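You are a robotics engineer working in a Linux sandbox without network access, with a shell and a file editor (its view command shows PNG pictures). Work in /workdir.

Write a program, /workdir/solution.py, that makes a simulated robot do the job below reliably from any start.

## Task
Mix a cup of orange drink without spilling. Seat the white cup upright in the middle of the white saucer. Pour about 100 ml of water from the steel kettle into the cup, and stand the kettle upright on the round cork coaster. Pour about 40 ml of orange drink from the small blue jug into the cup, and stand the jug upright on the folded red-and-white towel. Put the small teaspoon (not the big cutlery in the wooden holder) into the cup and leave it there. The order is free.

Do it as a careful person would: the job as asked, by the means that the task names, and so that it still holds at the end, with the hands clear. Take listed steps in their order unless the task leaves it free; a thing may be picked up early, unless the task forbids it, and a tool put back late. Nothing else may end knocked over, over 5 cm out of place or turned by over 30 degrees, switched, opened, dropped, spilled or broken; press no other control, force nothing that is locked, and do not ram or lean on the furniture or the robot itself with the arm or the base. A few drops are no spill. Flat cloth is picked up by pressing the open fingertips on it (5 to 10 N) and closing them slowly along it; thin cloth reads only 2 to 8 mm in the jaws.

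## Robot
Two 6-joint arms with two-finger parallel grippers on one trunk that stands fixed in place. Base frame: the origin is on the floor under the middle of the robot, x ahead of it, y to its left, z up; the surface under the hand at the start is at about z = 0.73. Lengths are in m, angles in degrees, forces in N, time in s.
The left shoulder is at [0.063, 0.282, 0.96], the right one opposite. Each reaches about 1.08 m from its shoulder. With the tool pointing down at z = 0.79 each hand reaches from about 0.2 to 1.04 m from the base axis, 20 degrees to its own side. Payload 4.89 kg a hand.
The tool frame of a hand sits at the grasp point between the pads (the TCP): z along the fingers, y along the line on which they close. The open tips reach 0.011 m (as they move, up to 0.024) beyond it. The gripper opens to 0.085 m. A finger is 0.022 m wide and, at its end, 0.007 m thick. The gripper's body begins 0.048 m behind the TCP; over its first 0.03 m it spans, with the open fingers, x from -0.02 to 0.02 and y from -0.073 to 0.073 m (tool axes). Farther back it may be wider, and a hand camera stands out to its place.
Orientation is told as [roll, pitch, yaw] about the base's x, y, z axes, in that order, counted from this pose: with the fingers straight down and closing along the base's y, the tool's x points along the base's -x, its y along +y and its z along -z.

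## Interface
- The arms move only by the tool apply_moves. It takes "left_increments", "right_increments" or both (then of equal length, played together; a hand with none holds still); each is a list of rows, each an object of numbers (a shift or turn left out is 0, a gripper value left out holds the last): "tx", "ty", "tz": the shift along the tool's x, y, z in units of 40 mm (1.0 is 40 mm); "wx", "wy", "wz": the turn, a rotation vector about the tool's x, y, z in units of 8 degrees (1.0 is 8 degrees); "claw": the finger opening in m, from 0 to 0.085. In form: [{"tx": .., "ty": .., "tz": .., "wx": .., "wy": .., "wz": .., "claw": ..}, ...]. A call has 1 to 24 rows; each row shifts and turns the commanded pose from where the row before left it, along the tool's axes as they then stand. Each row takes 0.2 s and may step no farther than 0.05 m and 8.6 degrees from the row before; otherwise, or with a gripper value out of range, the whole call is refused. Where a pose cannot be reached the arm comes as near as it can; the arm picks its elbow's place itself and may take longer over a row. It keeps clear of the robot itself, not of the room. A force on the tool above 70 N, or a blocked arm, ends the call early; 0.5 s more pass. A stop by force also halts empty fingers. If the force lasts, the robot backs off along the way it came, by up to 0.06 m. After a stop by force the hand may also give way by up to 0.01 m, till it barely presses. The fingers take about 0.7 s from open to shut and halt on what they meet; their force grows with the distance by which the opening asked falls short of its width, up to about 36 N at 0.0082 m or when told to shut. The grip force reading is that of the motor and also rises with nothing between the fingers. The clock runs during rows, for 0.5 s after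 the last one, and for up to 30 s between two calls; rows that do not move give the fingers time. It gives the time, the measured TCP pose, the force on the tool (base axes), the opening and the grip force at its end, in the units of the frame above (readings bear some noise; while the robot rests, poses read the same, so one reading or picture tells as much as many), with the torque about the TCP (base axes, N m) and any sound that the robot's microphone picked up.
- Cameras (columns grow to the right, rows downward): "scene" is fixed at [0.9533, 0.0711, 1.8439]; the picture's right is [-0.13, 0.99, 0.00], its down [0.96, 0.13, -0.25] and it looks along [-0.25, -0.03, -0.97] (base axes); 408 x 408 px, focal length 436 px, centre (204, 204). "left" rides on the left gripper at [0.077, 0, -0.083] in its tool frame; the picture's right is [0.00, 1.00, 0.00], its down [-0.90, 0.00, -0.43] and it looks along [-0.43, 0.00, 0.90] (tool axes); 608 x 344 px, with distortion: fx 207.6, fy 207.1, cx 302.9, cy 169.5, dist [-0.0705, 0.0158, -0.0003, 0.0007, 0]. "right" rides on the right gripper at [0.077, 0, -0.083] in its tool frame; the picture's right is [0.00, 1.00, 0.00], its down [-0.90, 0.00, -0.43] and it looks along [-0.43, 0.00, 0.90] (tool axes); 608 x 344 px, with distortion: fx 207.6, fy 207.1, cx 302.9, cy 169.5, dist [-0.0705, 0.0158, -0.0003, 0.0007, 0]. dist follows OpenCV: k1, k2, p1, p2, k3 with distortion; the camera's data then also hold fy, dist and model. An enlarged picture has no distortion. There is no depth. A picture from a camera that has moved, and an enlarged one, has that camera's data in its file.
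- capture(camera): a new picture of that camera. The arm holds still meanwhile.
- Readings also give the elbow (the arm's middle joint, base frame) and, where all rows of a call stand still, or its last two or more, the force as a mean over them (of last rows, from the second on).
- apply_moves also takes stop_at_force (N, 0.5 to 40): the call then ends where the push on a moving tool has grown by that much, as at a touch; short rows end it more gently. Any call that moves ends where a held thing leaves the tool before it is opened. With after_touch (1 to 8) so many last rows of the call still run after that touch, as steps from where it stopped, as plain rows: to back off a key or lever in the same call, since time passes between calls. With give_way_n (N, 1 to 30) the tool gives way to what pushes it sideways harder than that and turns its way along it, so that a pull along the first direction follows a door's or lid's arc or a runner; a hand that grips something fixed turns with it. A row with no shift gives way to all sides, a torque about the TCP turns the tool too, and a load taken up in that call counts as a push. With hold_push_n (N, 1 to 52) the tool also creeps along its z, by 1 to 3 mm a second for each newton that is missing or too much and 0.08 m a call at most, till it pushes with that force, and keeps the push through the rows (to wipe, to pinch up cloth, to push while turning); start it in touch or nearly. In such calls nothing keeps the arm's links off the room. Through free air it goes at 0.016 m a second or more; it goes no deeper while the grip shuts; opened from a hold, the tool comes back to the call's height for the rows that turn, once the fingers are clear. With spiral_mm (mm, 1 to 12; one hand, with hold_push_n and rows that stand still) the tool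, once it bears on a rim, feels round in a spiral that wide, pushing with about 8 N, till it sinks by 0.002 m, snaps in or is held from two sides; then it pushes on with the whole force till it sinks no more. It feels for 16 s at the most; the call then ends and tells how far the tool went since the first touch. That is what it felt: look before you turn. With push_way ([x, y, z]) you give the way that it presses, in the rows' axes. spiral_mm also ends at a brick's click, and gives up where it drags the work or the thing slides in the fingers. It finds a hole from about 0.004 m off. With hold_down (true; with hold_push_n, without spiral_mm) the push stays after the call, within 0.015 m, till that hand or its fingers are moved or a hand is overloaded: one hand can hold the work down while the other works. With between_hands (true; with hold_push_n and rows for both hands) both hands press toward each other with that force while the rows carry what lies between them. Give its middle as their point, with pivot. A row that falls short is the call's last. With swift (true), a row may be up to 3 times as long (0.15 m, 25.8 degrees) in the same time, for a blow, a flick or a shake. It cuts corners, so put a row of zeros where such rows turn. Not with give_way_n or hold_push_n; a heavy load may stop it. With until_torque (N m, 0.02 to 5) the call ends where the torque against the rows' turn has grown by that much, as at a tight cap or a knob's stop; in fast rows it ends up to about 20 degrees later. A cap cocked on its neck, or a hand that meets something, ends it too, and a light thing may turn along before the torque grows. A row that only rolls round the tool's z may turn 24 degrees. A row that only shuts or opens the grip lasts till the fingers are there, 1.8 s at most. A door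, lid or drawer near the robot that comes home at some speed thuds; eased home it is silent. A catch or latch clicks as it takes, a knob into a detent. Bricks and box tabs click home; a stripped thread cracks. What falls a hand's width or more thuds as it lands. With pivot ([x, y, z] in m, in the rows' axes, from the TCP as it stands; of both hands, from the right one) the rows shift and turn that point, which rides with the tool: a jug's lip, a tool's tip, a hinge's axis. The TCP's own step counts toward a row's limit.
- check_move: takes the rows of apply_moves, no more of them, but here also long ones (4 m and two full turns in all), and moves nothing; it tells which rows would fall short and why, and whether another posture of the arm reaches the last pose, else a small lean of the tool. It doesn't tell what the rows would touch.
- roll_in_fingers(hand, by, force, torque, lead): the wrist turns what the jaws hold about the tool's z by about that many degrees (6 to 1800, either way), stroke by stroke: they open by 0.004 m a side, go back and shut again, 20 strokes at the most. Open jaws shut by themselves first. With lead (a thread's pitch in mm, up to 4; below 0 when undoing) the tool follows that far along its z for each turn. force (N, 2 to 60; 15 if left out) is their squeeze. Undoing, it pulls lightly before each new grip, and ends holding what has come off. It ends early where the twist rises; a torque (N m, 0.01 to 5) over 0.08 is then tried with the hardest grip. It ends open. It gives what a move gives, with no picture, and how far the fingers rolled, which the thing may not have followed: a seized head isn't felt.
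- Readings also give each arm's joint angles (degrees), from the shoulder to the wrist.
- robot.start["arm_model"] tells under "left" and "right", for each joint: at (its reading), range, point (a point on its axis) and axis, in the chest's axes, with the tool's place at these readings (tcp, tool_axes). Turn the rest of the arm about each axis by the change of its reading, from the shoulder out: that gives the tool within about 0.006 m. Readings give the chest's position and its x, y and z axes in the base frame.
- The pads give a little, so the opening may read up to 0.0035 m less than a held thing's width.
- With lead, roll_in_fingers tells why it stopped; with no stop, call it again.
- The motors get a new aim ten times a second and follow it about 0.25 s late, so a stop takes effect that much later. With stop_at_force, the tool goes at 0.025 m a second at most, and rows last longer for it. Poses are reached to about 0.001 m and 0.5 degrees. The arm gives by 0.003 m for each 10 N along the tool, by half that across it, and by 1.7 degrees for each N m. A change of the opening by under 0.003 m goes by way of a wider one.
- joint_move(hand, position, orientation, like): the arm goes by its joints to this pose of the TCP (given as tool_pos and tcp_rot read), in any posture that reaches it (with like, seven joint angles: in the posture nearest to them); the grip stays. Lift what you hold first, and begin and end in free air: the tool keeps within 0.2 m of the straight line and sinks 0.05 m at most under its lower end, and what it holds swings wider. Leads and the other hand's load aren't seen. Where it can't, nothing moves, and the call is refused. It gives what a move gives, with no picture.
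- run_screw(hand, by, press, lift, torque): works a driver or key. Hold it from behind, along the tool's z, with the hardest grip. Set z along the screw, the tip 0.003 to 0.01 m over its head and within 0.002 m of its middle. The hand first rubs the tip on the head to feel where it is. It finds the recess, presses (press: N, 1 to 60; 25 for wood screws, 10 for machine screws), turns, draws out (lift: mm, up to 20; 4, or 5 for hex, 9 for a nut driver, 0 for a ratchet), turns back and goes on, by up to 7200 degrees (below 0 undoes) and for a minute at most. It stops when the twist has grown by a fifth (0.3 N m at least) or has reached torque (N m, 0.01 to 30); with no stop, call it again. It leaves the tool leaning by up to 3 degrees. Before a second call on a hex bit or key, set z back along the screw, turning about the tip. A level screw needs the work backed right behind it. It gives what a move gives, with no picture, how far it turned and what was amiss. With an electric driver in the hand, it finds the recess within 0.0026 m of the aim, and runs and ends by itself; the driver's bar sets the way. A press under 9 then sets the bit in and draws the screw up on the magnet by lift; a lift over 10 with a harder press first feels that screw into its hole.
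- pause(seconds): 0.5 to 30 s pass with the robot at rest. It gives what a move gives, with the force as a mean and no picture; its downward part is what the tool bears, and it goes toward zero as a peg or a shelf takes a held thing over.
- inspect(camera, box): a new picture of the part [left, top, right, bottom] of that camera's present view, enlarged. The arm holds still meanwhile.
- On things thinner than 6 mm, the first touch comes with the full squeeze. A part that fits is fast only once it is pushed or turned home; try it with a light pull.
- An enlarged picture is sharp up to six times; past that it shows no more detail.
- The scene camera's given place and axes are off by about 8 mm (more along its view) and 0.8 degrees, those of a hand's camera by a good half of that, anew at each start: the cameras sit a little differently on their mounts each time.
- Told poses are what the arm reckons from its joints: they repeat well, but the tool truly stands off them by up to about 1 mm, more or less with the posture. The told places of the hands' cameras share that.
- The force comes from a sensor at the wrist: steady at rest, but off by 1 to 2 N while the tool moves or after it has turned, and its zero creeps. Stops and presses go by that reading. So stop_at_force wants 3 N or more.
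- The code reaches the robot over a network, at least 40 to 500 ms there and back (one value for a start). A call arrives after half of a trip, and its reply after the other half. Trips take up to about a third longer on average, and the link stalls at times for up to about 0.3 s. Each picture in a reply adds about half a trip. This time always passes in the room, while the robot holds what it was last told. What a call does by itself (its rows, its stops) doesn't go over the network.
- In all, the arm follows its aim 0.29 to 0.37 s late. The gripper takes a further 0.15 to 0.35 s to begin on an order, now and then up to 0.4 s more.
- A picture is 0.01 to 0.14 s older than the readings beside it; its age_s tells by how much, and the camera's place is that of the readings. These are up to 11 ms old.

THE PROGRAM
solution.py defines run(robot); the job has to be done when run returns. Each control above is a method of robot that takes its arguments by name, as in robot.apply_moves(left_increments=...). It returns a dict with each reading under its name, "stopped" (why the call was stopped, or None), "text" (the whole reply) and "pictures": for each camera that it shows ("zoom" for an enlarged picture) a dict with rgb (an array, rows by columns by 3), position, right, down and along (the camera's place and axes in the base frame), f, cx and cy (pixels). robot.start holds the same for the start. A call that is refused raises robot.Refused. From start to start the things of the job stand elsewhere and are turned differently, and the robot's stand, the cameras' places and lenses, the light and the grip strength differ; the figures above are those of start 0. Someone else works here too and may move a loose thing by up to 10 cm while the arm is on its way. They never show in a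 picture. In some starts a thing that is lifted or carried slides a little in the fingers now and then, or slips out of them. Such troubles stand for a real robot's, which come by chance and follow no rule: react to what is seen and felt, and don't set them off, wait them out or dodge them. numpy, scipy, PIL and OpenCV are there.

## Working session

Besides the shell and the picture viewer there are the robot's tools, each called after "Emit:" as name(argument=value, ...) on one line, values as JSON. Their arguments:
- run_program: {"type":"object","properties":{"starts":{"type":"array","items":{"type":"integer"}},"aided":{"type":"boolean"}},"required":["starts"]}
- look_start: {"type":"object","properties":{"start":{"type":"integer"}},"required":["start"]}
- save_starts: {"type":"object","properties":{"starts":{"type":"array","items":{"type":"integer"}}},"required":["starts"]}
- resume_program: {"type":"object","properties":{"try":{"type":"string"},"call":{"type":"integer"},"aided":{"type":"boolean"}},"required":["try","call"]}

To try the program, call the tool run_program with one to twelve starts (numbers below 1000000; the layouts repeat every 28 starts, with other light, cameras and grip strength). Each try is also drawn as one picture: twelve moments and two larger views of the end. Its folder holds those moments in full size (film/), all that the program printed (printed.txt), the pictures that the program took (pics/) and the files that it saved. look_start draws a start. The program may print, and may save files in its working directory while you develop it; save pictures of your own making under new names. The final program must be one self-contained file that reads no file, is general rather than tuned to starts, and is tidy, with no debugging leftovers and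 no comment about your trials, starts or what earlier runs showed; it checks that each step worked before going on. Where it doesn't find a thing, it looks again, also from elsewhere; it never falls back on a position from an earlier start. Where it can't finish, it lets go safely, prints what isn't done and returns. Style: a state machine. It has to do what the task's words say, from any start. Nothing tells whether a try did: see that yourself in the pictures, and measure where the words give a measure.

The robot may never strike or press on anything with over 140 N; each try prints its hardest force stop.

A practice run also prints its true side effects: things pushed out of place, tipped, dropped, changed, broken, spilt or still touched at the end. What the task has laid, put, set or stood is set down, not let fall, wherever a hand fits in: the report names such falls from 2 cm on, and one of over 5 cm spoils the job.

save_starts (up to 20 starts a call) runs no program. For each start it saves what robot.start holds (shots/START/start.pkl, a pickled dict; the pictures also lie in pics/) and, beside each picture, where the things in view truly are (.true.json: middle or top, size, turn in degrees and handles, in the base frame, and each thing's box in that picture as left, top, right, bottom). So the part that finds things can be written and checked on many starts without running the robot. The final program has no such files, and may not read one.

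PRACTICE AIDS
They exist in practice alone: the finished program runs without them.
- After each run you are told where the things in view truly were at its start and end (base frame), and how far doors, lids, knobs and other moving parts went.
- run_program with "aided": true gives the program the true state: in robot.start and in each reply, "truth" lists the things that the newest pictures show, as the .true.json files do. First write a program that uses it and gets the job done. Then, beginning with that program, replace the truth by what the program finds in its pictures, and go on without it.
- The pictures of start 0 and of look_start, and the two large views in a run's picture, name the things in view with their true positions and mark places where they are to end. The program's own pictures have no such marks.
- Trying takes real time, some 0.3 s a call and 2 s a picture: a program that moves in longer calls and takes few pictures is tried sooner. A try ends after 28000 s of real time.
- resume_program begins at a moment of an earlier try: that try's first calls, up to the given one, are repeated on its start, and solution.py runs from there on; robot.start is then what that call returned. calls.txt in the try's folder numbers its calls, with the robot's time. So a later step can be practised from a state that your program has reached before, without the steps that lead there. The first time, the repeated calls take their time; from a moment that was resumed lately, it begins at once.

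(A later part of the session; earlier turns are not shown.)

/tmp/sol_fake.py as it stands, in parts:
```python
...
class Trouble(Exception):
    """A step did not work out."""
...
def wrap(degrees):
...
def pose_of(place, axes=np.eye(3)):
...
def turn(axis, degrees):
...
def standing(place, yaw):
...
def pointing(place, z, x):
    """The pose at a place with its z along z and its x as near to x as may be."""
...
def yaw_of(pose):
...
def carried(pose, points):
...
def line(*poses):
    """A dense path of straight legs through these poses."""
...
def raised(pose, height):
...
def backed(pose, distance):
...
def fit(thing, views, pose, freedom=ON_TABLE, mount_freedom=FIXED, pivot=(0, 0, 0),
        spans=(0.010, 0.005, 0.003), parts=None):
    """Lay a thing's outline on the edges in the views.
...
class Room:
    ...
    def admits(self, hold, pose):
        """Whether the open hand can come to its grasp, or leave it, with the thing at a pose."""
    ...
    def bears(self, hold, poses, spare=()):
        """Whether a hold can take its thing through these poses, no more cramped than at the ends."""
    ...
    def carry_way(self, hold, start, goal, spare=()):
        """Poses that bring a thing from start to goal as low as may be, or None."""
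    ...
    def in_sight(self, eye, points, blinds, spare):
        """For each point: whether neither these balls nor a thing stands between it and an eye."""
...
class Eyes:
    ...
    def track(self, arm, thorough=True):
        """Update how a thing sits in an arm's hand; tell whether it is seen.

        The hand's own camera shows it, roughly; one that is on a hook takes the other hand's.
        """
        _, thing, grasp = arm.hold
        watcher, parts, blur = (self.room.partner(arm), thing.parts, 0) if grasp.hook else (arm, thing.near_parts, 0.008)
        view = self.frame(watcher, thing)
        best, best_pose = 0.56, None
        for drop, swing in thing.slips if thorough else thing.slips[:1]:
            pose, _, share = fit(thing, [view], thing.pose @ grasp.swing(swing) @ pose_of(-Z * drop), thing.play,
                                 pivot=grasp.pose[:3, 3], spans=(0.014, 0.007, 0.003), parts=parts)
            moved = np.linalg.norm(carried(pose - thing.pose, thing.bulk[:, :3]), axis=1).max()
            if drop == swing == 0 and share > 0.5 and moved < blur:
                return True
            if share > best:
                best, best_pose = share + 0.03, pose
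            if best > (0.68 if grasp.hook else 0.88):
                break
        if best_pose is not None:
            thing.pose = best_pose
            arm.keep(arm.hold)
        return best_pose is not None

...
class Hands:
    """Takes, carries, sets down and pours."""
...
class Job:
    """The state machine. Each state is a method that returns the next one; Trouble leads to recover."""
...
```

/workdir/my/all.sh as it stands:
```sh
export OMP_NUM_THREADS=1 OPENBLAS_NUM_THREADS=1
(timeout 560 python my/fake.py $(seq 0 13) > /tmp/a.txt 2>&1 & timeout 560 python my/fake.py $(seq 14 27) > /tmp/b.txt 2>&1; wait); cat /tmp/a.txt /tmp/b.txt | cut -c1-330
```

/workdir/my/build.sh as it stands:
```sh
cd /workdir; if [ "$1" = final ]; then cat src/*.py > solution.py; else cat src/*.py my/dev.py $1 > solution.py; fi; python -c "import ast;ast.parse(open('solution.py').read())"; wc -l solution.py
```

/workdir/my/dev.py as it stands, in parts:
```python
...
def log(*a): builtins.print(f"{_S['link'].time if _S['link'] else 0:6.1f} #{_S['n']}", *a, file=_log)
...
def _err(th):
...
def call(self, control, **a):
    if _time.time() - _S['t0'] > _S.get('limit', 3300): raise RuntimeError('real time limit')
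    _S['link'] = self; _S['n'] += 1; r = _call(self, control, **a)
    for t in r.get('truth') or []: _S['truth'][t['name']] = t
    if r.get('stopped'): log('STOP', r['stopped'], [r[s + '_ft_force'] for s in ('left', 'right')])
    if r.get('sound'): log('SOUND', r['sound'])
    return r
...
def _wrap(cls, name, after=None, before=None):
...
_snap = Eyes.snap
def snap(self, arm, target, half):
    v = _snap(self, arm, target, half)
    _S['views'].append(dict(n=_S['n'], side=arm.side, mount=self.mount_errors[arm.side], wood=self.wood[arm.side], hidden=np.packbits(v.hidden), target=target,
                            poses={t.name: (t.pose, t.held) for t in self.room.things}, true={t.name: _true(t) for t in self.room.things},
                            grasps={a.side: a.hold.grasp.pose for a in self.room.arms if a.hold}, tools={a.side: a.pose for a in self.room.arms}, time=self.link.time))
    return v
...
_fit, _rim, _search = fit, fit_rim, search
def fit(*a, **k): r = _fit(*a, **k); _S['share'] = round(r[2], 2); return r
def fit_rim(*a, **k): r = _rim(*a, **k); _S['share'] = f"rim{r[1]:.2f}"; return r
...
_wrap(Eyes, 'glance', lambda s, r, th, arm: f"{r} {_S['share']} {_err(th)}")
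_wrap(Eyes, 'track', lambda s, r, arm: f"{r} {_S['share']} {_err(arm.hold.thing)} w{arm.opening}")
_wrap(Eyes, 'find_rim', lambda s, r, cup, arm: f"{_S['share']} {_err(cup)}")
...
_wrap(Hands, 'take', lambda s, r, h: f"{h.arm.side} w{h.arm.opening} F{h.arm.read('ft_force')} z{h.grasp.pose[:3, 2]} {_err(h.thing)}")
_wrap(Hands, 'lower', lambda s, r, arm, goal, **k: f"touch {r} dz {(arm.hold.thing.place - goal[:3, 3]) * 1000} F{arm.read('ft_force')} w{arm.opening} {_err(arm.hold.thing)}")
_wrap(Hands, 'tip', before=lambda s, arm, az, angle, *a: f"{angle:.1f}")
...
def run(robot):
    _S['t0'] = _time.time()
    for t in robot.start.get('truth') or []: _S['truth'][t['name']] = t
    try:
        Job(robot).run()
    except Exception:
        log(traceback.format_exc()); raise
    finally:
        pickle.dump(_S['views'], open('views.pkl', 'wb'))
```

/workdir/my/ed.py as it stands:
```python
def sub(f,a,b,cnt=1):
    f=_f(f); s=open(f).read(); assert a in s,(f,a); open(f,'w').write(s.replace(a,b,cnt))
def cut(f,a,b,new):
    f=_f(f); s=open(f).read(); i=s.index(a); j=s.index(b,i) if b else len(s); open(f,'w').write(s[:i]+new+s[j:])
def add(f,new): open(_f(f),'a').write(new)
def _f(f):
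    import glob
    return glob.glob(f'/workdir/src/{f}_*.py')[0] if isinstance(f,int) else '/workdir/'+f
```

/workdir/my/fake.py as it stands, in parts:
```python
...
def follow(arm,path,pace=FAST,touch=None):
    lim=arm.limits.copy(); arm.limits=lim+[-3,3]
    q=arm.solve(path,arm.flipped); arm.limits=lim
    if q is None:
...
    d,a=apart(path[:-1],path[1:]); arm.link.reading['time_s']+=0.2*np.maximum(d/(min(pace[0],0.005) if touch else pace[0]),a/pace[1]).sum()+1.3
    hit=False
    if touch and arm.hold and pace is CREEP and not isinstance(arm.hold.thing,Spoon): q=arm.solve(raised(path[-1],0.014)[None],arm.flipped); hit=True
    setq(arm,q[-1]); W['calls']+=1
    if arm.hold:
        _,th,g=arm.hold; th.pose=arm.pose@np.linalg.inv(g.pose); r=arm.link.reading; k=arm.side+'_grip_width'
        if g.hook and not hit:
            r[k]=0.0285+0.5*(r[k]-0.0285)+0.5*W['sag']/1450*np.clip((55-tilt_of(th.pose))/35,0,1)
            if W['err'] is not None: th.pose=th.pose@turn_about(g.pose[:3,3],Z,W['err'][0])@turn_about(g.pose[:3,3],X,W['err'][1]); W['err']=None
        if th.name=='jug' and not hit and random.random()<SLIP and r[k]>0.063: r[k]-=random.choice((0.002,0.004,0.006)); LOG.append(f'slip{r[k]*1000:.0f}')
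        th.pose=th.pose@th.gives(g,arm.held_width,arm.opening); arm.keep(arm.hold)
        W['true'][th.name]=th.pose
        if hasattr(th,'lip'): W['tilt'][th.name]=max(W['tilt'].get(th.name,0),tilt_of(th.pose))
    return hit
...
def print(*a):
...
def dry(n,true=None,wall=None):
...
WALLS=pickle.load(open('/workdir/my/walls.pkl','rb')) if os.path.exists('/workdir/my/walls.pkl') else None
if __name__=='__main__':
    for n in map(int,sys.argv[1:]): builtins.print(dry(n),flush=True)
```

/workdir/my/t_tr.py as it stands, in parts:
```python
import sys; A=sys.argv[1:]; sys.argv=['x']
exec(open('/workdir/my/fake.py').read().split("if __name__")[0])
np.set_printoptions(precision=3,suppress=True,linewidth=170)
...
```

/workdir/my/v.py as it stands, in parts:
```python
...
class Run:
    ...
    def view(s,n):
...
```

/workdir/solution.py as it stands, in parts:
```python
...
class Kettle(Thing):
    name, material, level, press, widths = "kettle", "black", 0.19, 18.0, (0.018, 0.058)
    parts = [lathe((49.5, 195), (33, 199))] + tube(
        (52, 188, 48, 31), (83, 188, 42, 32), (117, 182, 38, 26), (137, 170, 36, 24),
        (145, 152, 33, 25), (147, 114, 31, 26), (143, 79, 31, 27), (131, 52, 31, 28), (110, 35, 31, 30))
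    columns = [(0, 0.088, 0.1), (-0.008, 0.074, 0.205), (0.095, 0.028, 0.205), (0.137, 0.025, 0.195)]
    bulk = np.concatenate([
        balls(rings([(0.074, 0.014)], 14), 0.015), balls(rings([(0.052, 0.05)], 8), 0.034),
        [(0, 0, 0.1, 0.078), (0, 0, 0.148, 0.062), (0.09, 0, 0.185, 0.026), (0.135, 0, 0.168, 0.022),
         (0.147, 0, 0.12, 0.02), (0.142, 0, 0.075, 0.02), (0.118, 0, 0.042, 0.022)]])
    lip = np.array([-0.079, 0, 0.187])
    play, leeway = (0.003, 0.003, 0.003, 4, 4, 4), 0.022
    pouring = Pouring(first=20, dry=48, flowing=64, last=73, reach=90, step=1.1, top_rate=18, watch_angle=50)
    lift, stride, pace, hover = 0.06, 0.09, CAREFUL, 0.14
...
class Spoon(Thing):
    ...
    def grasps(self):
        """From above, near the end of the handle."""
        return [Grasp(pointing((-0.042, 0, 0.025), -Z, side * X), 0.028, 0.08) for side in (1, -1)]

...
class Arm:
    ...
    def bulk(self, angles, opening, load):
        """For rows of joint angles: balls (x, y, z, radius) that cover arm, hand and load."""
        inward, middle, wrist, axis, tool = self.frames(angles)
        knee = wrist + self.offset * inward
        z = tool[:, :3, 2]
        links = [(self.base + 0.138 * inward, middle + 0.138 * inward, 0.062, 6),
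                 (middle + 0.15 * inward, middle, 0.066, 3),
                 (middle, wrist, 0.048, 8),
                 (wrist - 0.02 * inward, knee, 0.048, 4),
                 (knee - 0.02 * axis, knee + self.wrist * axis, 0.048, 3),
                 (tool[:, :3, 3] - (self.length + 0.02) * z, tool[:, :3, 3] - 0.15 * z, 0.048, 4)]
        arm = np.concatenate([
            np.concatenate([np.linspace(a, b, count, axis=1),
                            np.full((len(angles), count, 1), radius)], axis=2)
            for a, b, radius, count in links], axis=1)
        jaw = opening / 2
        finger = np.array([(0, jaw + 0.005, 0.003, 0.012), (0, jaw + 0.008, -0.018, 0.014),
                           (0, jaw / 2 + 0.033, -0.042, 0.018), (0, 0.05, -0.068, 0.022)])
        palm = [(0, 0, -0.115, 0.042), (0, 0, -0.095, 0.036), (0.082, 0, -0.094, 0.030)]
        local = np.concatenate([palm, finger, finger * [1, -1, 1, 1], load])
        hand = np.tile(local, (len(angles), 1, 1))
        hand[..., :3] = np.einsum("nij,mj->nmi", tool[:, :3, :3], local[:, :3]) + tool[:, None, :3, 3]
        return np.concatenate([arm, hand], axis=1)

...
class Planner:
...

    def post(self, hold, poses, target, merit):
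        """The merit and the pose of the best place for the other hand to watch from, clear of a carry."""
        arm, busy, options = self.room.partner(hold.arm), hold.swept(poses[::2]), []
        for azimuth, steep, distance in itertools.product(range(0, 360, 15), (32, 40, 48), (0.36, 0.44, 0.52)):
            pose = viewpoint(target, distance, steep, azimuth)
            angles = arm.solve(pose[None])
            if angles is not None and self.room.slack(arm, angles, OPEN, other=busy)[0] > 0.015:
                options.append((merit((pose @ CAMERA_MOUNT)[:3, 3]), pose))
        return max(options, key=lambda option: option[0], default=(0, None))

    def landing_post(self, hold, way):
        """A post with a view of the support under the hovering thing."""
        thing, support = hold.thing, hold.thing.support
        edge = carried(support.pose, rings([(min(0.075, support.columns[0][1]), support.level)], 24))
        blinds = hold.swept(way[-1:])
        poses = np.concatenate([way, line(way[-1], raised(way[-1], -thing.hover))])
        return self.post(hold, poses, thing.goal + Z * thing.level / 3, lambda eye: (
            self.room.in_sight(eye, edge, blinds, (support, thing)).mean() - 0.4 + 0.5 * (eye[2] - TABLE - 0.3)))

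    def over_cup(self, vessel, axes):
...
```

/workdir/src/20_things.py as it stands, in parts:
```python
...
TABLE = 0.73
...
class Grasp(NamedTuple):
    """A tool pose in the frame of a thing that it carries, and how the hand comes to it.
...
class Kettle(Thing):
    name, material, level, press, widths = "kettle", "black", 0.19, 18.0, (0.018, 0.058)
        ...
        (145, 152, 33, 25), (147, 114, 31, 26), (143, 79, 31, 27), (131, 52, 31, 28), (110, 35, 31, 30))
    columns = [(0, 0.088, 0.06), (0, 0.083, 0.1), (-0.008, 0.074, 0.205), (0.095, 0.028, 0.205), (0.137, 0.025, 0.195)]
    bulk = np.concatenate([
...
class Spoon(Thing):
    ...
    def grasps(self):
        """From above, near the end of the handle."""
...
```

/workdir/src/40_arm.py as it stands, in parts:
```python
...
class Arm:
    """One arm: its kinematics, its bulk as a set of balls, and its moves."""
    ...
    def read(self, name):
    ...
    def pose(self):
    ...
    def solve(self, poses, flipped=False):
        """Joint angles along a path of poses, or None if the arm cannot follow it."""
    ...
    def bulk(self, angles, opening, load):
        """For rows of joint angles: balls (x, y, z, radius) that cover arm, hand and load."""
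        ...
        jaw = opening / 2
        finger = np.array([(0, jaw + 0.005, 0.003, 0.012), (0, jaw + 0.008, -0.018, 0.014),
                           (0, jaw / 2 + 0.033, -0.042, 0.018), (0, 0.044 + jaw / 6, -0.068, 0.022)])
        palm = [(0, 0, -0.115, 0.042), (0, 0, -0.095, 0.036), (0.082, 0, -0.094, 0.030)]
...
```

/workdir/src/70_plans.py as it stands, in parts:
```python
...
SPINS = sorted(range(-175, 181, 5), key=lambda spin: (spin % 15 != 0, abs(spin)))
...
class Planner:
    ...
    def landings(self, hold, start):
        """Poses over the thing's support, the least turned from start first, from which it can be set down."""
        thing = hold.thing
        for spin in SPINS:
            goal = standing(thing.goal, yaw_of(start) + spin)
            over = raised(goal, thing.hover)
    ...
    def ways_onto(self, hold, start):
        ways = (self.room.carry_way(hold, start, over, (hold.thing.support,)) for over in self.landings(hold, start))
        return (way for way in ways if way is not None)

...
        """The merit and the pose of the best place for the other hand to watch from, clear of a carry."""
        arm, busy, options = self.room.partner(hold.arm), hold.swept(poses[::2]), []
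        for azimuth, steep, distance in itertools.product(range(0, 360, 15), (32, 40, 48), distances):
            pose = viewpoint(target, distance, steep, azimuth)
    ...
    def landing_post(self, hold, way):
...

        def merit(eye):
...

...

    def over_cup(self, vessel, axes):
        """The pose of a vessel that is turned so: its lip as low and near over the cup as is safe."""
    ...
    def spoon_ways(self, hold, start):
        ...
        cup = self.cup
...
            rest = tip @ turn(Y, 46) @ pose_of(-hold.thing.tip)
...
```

```bash
cd /workdir; cat > /tmp/e3.py <<'EOF'
exec(open('/workdir/my/ed.py').read())
sub(20,'columns = [(0, 0.088, 0.1), (-0.008','columns = [(0, 0.088, 0.06), (0, 0.083, 0.1), (-0.008')
sub(40,'(0, 0.05, -0.068, 0.022)','(0, 0.044 + jaw / 6, -0.068, 0.022)')
sub(20,'''        return [Grasp(pointing((-0.042, 0, 0.025), -Z, side * X), 0.028, 0.08) for side in (1, -1)]''',
'''        return [Grasp(pointing((x, 0, 0.025 + 0.008 * abs(lean)), -Z - lean * X, side * X), 0.028, 0.08)
                for x, lean in ((-0.042, 0), (-0.034, 0), (-0.046, -0.25), (-0.029, 0.25)) for side in (1, -1)]''')
sub(70,'''        for spin in SPINS:
            tip = standing(cup.place, yaw_of(start) + spin) @ pose_of((0.018, 0, 0.009))''','''        for height, spin in itertools.product((0.009, 0.016), SPINS[:24]):
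            tip = standing(cup.place, yaw_of(start) + spin) @ pose_of((0.018, 0, height))''')
sub(70,'def post(self, hold, poses, target, merit):','def post(self, hold, poses, target, merit, distances=(0.36, 0.44, 0.52)):')
sub(70,'(32, 40, 48), (0.36, 0.44, 0.52))','(32, 40, 48), distances)')
sub(70,'''        return self.post(hold, poses, thing.goal + Z * thing.level / 3, lambda eye: (
            self.room.in_sight(eye, edge, blinds, (support, thing)).mean() - 0.4 + 0.5 * (eye[2] - TABLE - 0.3)))
''','''
        def merit(eye):
            return self.room.in_sight(eye, edge, blinds, (support, thing)).mean() - 0.3 - 0.5 * abs(eye[2] - TABLE - 0.4)

        return self.post(hold, poses, thing.goal + Z * thing.level / 3, merit, (0.38, 0.48, 0.58, 0.7))
''')
sub('my/fake.py',"    if q is None: raise Trouble('FAKE unreachable')","    if q is None:\n        import traceback; raise Trouble('FAKE unreachable '+'>'.join(f.name for f in traceback.extract_stack()[-5:-1]))")
EOF
python /tmp/e3.py; export OMP_NUM_THREADS=1; (ERR=3 python my/fake.py 3 9 13 21 > /tmp/a.txt & ERR=3 python my/fake.py 24 18 20 > /tmp/b.txt; wait); cat /tmp/a.txt /tmp/b.txt
```

```text
3: cpu 19 sim 557 pics 163 calls 157 | cup l; jug l y43 -3,-0,-10; az12 eye-87/43/0.29; kettle r y-69 0,10,0; az132 eye48/36/0.39; teaspoon l
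9: cpu 29 sim 649 pics 190 calls 188 | cup l; jug r y-83 -0,-0,-10; jug l y-128 -3,-0,-10; az-108 eye18/44/0.40; kettle r y-101 0,10,0; az96 eye54/36/0.39; teaspoon l
13: cpu 12 sim 635 pics 187 calls 187 | cup r; jug l y167 -3,-0,-10; az-120 eye30/44/0.40; kettle r y-95 0,10,0; az84 eye51/36/0.39; teaspoon l
21: cpu 13 sim 614 pics 174 calls 183 | cup l; jug r y-176 -3,-0,-10; az-48 eye108/43/0.29; kettle r y-12 3,0,-10; kettle r y-42 0,10,0; az108 eye-48/36/0.39; teaspoon l
24: cpu 17 sim 623 pics 178 calls 180 | cup l; jug l y25 -3,-0,-10; az-108 eye18/44/0.40; kettle r y-173 -3,0,-9; kettle r y-113 0,10,0; az84 eye51/36/0.39; teaspoon l
18: cpu 23 sim 680 pics 185 calls 197 | cup l; jug l y-146 -3,-0,-10; az-96 eye-24/44/0.40; kettle l y-94 2,6,-8; kettle l y-154 0,10,0; az36 eye-126/44/0.40; PUTDOWN; kettle l y-145 0,10,0; !! park_kettle: FAKE unreachable set_down>lg>let_go>move x1; teaspoon l
20: cpu 21 sim 661 pics 170 calls 186 | cup l; jug l y-1 -0,-0,-10; jug l y14 -3,-0,-10; az12 eye-102/44/0.40; kettle l y-174 0,0,-10; kettle l y-144 0,10,0; az36 eye-126/44/0.40; PUTDOWN; kettle l y-144 0,10,0; !! park_kettle: FAKE unreachable set_down>lg>let_go>move x1; teaspoon l
```

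```bash
cd /workdir; cat > /tmp/e4.py <<'EOF'
exec(open('/workdir/my/ed.py').read())
sub(70,'''        for spin in SPINS:
            goal = standing(thing.goal, yaw_of(start) + spin)
            over = raised(goal, thing.hover)
            if self.room.admits(hold, goal) and self.room.bears(hold, line(over, goal), (thing.support,)):
''','''        for errors, spin in itertools.product(((0, -5, 5), (0,)), SPINS):
            goal = standing(thing.goal, yaw_of(start) + spin)
            over = raised(goal, thing.hover)
            if (all(self.room.admits(hold, goal @ turn(Z, error)) for error in errors)
                    and self.room.bears(hold, line(over, goal), (thing.support,))):
''')
sub(70,'''        ways = (self.room.carry_way(hold, start, over, (hold.thing.support,)) for over in self.landings(hold, start))
''','''        ways = (self.room.carry_way(hold, start, over, (hold.thing.support,))
                for over in itertools.islice(self.landings(hold, start), 20))
''')
sub('my/dev.py',"_S.get('limit', 3300)","_S.get('limit', 5000)")
sub('my/dev.py','''_wrap(Eyes, 'track', lambda s, r, arm: f"{r} {_S['share']} {_err(arm.hold.thing)} w{arm.opening}")''',
'''_wrap(Eyes, 'track', lambda s, r, arm, *a: f"{r} {_S['share']} k{_S.pop('fits', 0)} {_err(arm.hold.thing)} w{arm.opening} Fz{arm.read('ft_force')[2]}")
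_wrap(Hands, 'put_down', before=lambda s, *a: '')
_wrap(Hands, 'let_go', before=lambda s: _err(s.engaged.thing))
_wrap(Planner, 'best_pour', lambda s, r, h: f"worth {r.worth:.2f} az {r.azimuth} len {len(r.way)} top {r.way[:, 2, 3].max():.3f}")
def _weigh(link, arm, what):
    r = link.call('pause', seconds=1.5); log('WEIGH', what, r[arm.side + '_ft_force'], r[arm.side + '_moment'])
_grip, _letgo, _lower, _carry = Arm.grip, Hands.let_go, Hands.lower, Hands.carry
def _jug(): e = _S['job'].hands.engaged; return e is not None and e.thing.name == 'jug'
def grip(self, opening):
    if _S.get('weigh') and opening == 0 and _jug() and not self.hold: _weigh(self.link, self, 'empty hand'); _S['lift'] = True
    _grip(self, opening)
def _lh(self, arm, f=Hands.look_in_hand):
    if _S.pop('lift', False): _weigh(self.link, arm, 'lifted')
    f(self, arm)
def lower(self, arm, *a, **k):
    if _S.get('weigh') and _jug(): _weigh(self.link, arm, 'hovering')
    return _lower(self, arm, *a, **k)
def let_go(self):
    j, arm = _jug(), self.engaged.arm; _letgo(self)
    if j and _S.get('weigh'): _weigh(self.link, arm, 'released')
Arm.grip, Hands.look_in_hand, Hands.lower, Hands.let_go = grip, _lh, lower, let_go
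_S['weigh'] = True''')
sub('my/dev.py',"_S['share'] = round(r[2], 2); return r","_S['share'] = round(r[2], 2); _S['fits'] = _S.get('fits', 0) + 1; return r")
sub('my/dev.py',"    v = _snap(self, arm, target, half)\n","    v = _snap(self, arm, target, half); _S['fits'] = 0\n")
sub('my/dev.py',"        Job(robot).run()","        _S['job'] = Job(robot); _S['job'].run()")
sub('my/dev.py',"lambda s, r, arm, goal, **k:","lambda s, r, arm, goal, *a, **k:")
EOF
python /tmp/e4.py; export OMP_NUM_THREADS=1; (SLIP=0.06 ERR=3 python my/fake.py 3 0 21 > /tmp/a.txt & SLIP=0.06 ERR=3 python my/fake.py 18 20 > /tmp/b.txt; wait); cat /tmp/a.txt /tmp/b.txt; bash my/build.sh; grep -n "_wrap(Eyes, 'track'" -A3 my/dev.py | cut -c1-150
```

```text
3: cpu 18 sim 561 pics 165 calls 158 | cup l; jug l y43 -3,-0,-10; az12 eye-87/43/0.29; slip70; slip68; slip64; kettle r y-69 0,10,0; az132 eye48/36/0.39; teaspoon l
0: cpu 10 sim 642 pics 187 calls 186 | cup l; jug l y82 -3,-0,-10; az-96 eye-39/37/0.45; slip66; kettle r y-12 5,2,-8; kettle r y-57 0,10,0; az108 eye57/36/0.39; teaspoon l
21: cpu 20 sim 741 pics 207 calls 217 | cup l; jug r y-176 -3,-0,-10; slip66; az-48 eye108/43/0.29; slip60; !! pour_drink: the jug has slid too far in the fingers x1; PUTDOWN; jug l y136 -3,-0,-10; az-48 eye-87/43/0.29; slip70; kettle r y-12 3,0,-10; kettle r y-42 0,10,0; az108 eye-48/36/0.39; teaspoon l
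18: cpu 28 sim 680 pics 185 calls 197 | cup l; jug l y-146 -3,-0,-10; az-96 eye-24/44/0.40; slip68; kettle l y-94 2,6,-8; kettle l y-154 0,10,0; az36 eye-126/44/0.40; PUTDOWN; kettle l y-145 0,10,0; !! park_kettle: FAKE unreachable set_down>lg>let_go>move x1; teaspoon l
20: cpu 18 sim 638 pics 155 calls 178 | cup l; jug l y-1 -0,-0,-10; jug l y14 -3,-0,-10; az12 eye-102/44/0.40; slip70; slip64; slip62; kettle l y-174 0,0,-10; kettle l y-144 0,10,0; az36 eye-126/44/0.40; PUTDOWN; kettle l y-144 0,10,0; !! park_kettle: FAKE unreachable set_down>lg>let_go>move x1; teaspoon l
1876 solution.py
62:_wrap(Eyes, 'track', lambda s, r, arm, *a: f"{r} {_S['share']} k{_S.pop('fits', 0)} {_err(arm.hold.thing)} w{arm.opening} Fz{arm.read('ft_force')[2
63-_wrap(Hands, 'put_down', before=lambda s, *a: '')
64-_wrap(Hands, 'let_go', before=lambda s: _err(s.engaged.thing))
65-_wrap(Planner, 'best_pour', lambda s, r, h: f"worth {r.worth:.2f} az {r.azimuth} len {len(r.way)} top {r.way[:, 2, 3].max():.3f}")
```

```bash
cd /workdir; cat > my/t_own2.py <<'EOF'
exec(open('/workdir/my/v.py').read())
import re
for d in sys.argv[1:]:
    r=Run(d)
    for m in re.finditer(r'#(\d+) OWN (\S+) .* (cup|jug) ',open(r.d+'/log.txt').read()):
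        n=int(m[1]); th=cup if m[3]=='cup' else jug; v=r.view(n); P=v.m['poses'][th.name][0]; T=v.m['true'][th.name]
        if T[2,3]<0.5: continue
        g=np.linalg.inv(P)@v.m['tools'][v.m['side']]
        p,_,sh=fit(th,[v],P,th.play,pivot=g[:3,3],spans=(0.014,0.007,0.003),parts=th.near_parts)
        mv=lambda a,b: np.linalg.norm(carried(a-b,th.bulk[:,:3]),axis=1).max()*1000
        print(d[-2:],th.name,m[2],f'{sh:.2f} moved {mv(p,P):.0f} wrong {mv(P,T):.0f} after {mv(p,T):.0f}',end=' | ' if m[2]!='slid0.028' else '\n')
EOF
python my/t_own2.py 018_start4 018_start10 018_start15 018_start22
```

```text
t4 cup closed 0.83 moved 3 wrong 2 after 3 | t4 cup lifted 0.83 moved 3 wrong 3 after 3 | t4 cup slid0.008 0.63 moved 19 wrong 8 after 14 | t4 cup slid0.016 0.24 moved 33 wrong 16 after 48 | t4 cup slid0.028 0.30 moved 25 wrong 28 after 51
t4 jug closed 0.70 moved 4 wrong 1 after 5 | t4 jug lifted 0.66 moved 3 wrong 2 after 4 | t4 jug tilted 0.71 moved 2 wrong 2 after 4 | t4 jug back 0.66 moved 3 wrong 1 after 4 | t4 jug slid0.008 0.75 moved 6 wrong 8 after 5 | t4 jug slid0.016 0.56 moved 14 wrong 16 after 5 | t4 jug slid0.028 0.30 moved 11 wrong 28 after 34
10 cup closed 0.76 moved 3 wrong 3 after 2 | 10 cup lifted 0.81 moved 2 wrong 2 after 3 | 10 cup slid0.008 0.86 moved 9 wrong 8 after 1 | 10 cup slid0.016 0.84 moved 15 wrong 16 after 2 | 10 cup slid0.028 0.35 moved 13 wrong 28 after 23
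10 jug closed 0.66 moved 3 wrong 3 after 5 | 10 jug lifted 0.65 moved 3 wrong 3 after 5 | 10 jug tilted 0.70 moved 3 wrong 3 after 5 | 10 jug back 0.65 moved 3 wrong 2 after 4 | 10 jug slid0.008 0.51 moved 5 wrong 9 after 13 | 10 jug slid0.016 0.44 moved 6 wrong 16 after 21 | 10 jug slid0.028 0.34 moved 10 wrong 28 after 31
15 cup closed 0.89 moved 2 wrong 3 after 3 | 15 cup lifted 0.84 moved 1 wrong 3 after 3 | 15 cup slid0.008 0.87 moved 8 wrong 8 after 2 | 15 cup slid0.016 0.51 moved 7 wrong 16 after 16 | 15 cup slid0.028 0.28 moved 23 wrong 28 after 51
15 jug closed 0.61 moved 4 wrong 1 after 4 | 15 jug lifted 0.61 moved 3 wrong 1 after 3 | 15 jug tilted 0.76 moved 3 wrong 1 after 3 | 15 jug back 0.63 moved 3 wrong 2 after 3 | 15 jug slid0.008 0.59 moved 6 wrong 8 after 3 | 15 jug slid0.016 0.43 moved 6 wrong 16 after 17 | 15 jug slid0.028 0.38 moved 10 wrong 28 after 29
22 cup closed 0.90 moved 4 wrong 3 after 2 | 22 cup lifted 0.96 moved 12 wrong 14 after 5 | 22 cup slid0.008 0.84 moved 6 wrong 9 after 5 | 22 cup slid0.016 0.71 moved 26 wrong 17 after 12 | 22 cup slid0.028 0.39 moved 14 wrong 28 after 42
22 jug closed 0.79 moved 3 wrong 2 after 4 | 22 jug lifted 0.83 moved 3 wrong 2 after 4 | 22 jug tilted 0.43 moved 11 wrong 63 after 59 | 22 jug back 0.42 moved 11 wrong 70 after 68 | 
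```

```bash
cd /workdir; python - <<'EOF'
exec(open('/workdir/my/ed.py').read())
sub(60,'if drop == swing == 0 and share > 0.5 and moved < blur:','if drop == swing == 0 and share > best and moved < blur:')
sub(60,'(arm, thing.near_parts, 0.008)','(arm, thing.near_parts, 0.006)')
EOF
cat > /tmp/t3.py <<'EOF'
import sys; A=sys.argv[1:]; sys.argv=['x']
exec(open('/workdir/my/fake.py').read().replace("if __name__=='__main__':","if 0:"))
np.set_printoptions(precision=2,suppress=True,linewidth=200)
_l2=Hands.let_go
def l2(s):
    arm=s.engaged.arm
    if arm.flipped:
        builtins.print('kettle',s.engaged.thing.place,yaw_of(s.engaged.thing.pose),'tool',arm.pose[:3,3],arm.pose[:3,2])
        lim=arm.limits.copy(); arm.limits=lim+[-30,30]
        for d in (0,0.03,0.06,0.09): builtins.print('  ',d,arm.solve(backed(arm.pose,d)[None],True))
        arm.limits=lim
    _l2(s)
Hands.let_go=l2
builtins.print(dry(int(A[0]))); j=W['job']; builtins.print(j.room.arms[0].limits.T)
for t in j.room.things: builtins.print(t.name,t.place,round(wrap(yaw_of(t.pose))))
EOF
ERR=3 python /tmp/t3.py 18
```

```text
kettle [0.72 0.13 0.73] -145.4285714285714 tool [0.61 0.02 0.88] [ 0.61 -0.79 -0.02]
   0 [[  9.68  33.46 115.47  57.73 -47.49 -12.01]]
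   0.03 [[  6.84  31.27 120.09  60.09 -44.65 -12.1 ]]
   0.06 [[  3.64  29.15 124.56  62.37 -41.45 -12.2 ]]
   0.09 [[  0.    27.12 128.88  64.55 -37.82 -12.34]]
kettle [ 0.73 -0.17  0.74] -180.4285714285714 tool [ 0.58 -0.19  0.88] [-0.06 -1.    0.02]
   0 [[ 22.79  51.6   77.42  41.71 -19.15  -8.83]]
   0.03 [[ 20.21  49.97  80.93  43.99 -16.57  -8.41]]
   0.06 None
   0.09 None
18: cpu 23 sim 680 pics 185 calls 197 | cup l; jug l y-146 -3,-0,-10; az-96 eye-24/44/0.40; kettle l y-94 2,6,-8; kettle l y-154 0,10,0; az36 eye-126/44/0.40; PUTDOWN; kettle l y-145 0,10,0; !! park_kettle: FAKE unreachable l2>lg>let_go>move x1; teaspoon l
[[-167.  -92.   14.  -63. -167. -172.]
 [ 167.  109.  161.  270.  167.  172.]]
cup [0.84 0.26 0.73] 118
jug [ 0.54 -0.22  0.75] 84
kettle [ 0.73 -0.17  0.74] 180
teaspoon [0.86 0.22 0.79] 123
cutlery holder [1.03 0.23 0.73] 0
saucer [0.84 0.26 0.73] 18
towel [ 0.54 -0.22  0.73] 66
coaster [ 0.73 -0.17  0.73] -2
```

```bash
cd /workdir; bash my/build.sh
```

```text
1876 solution.py
```

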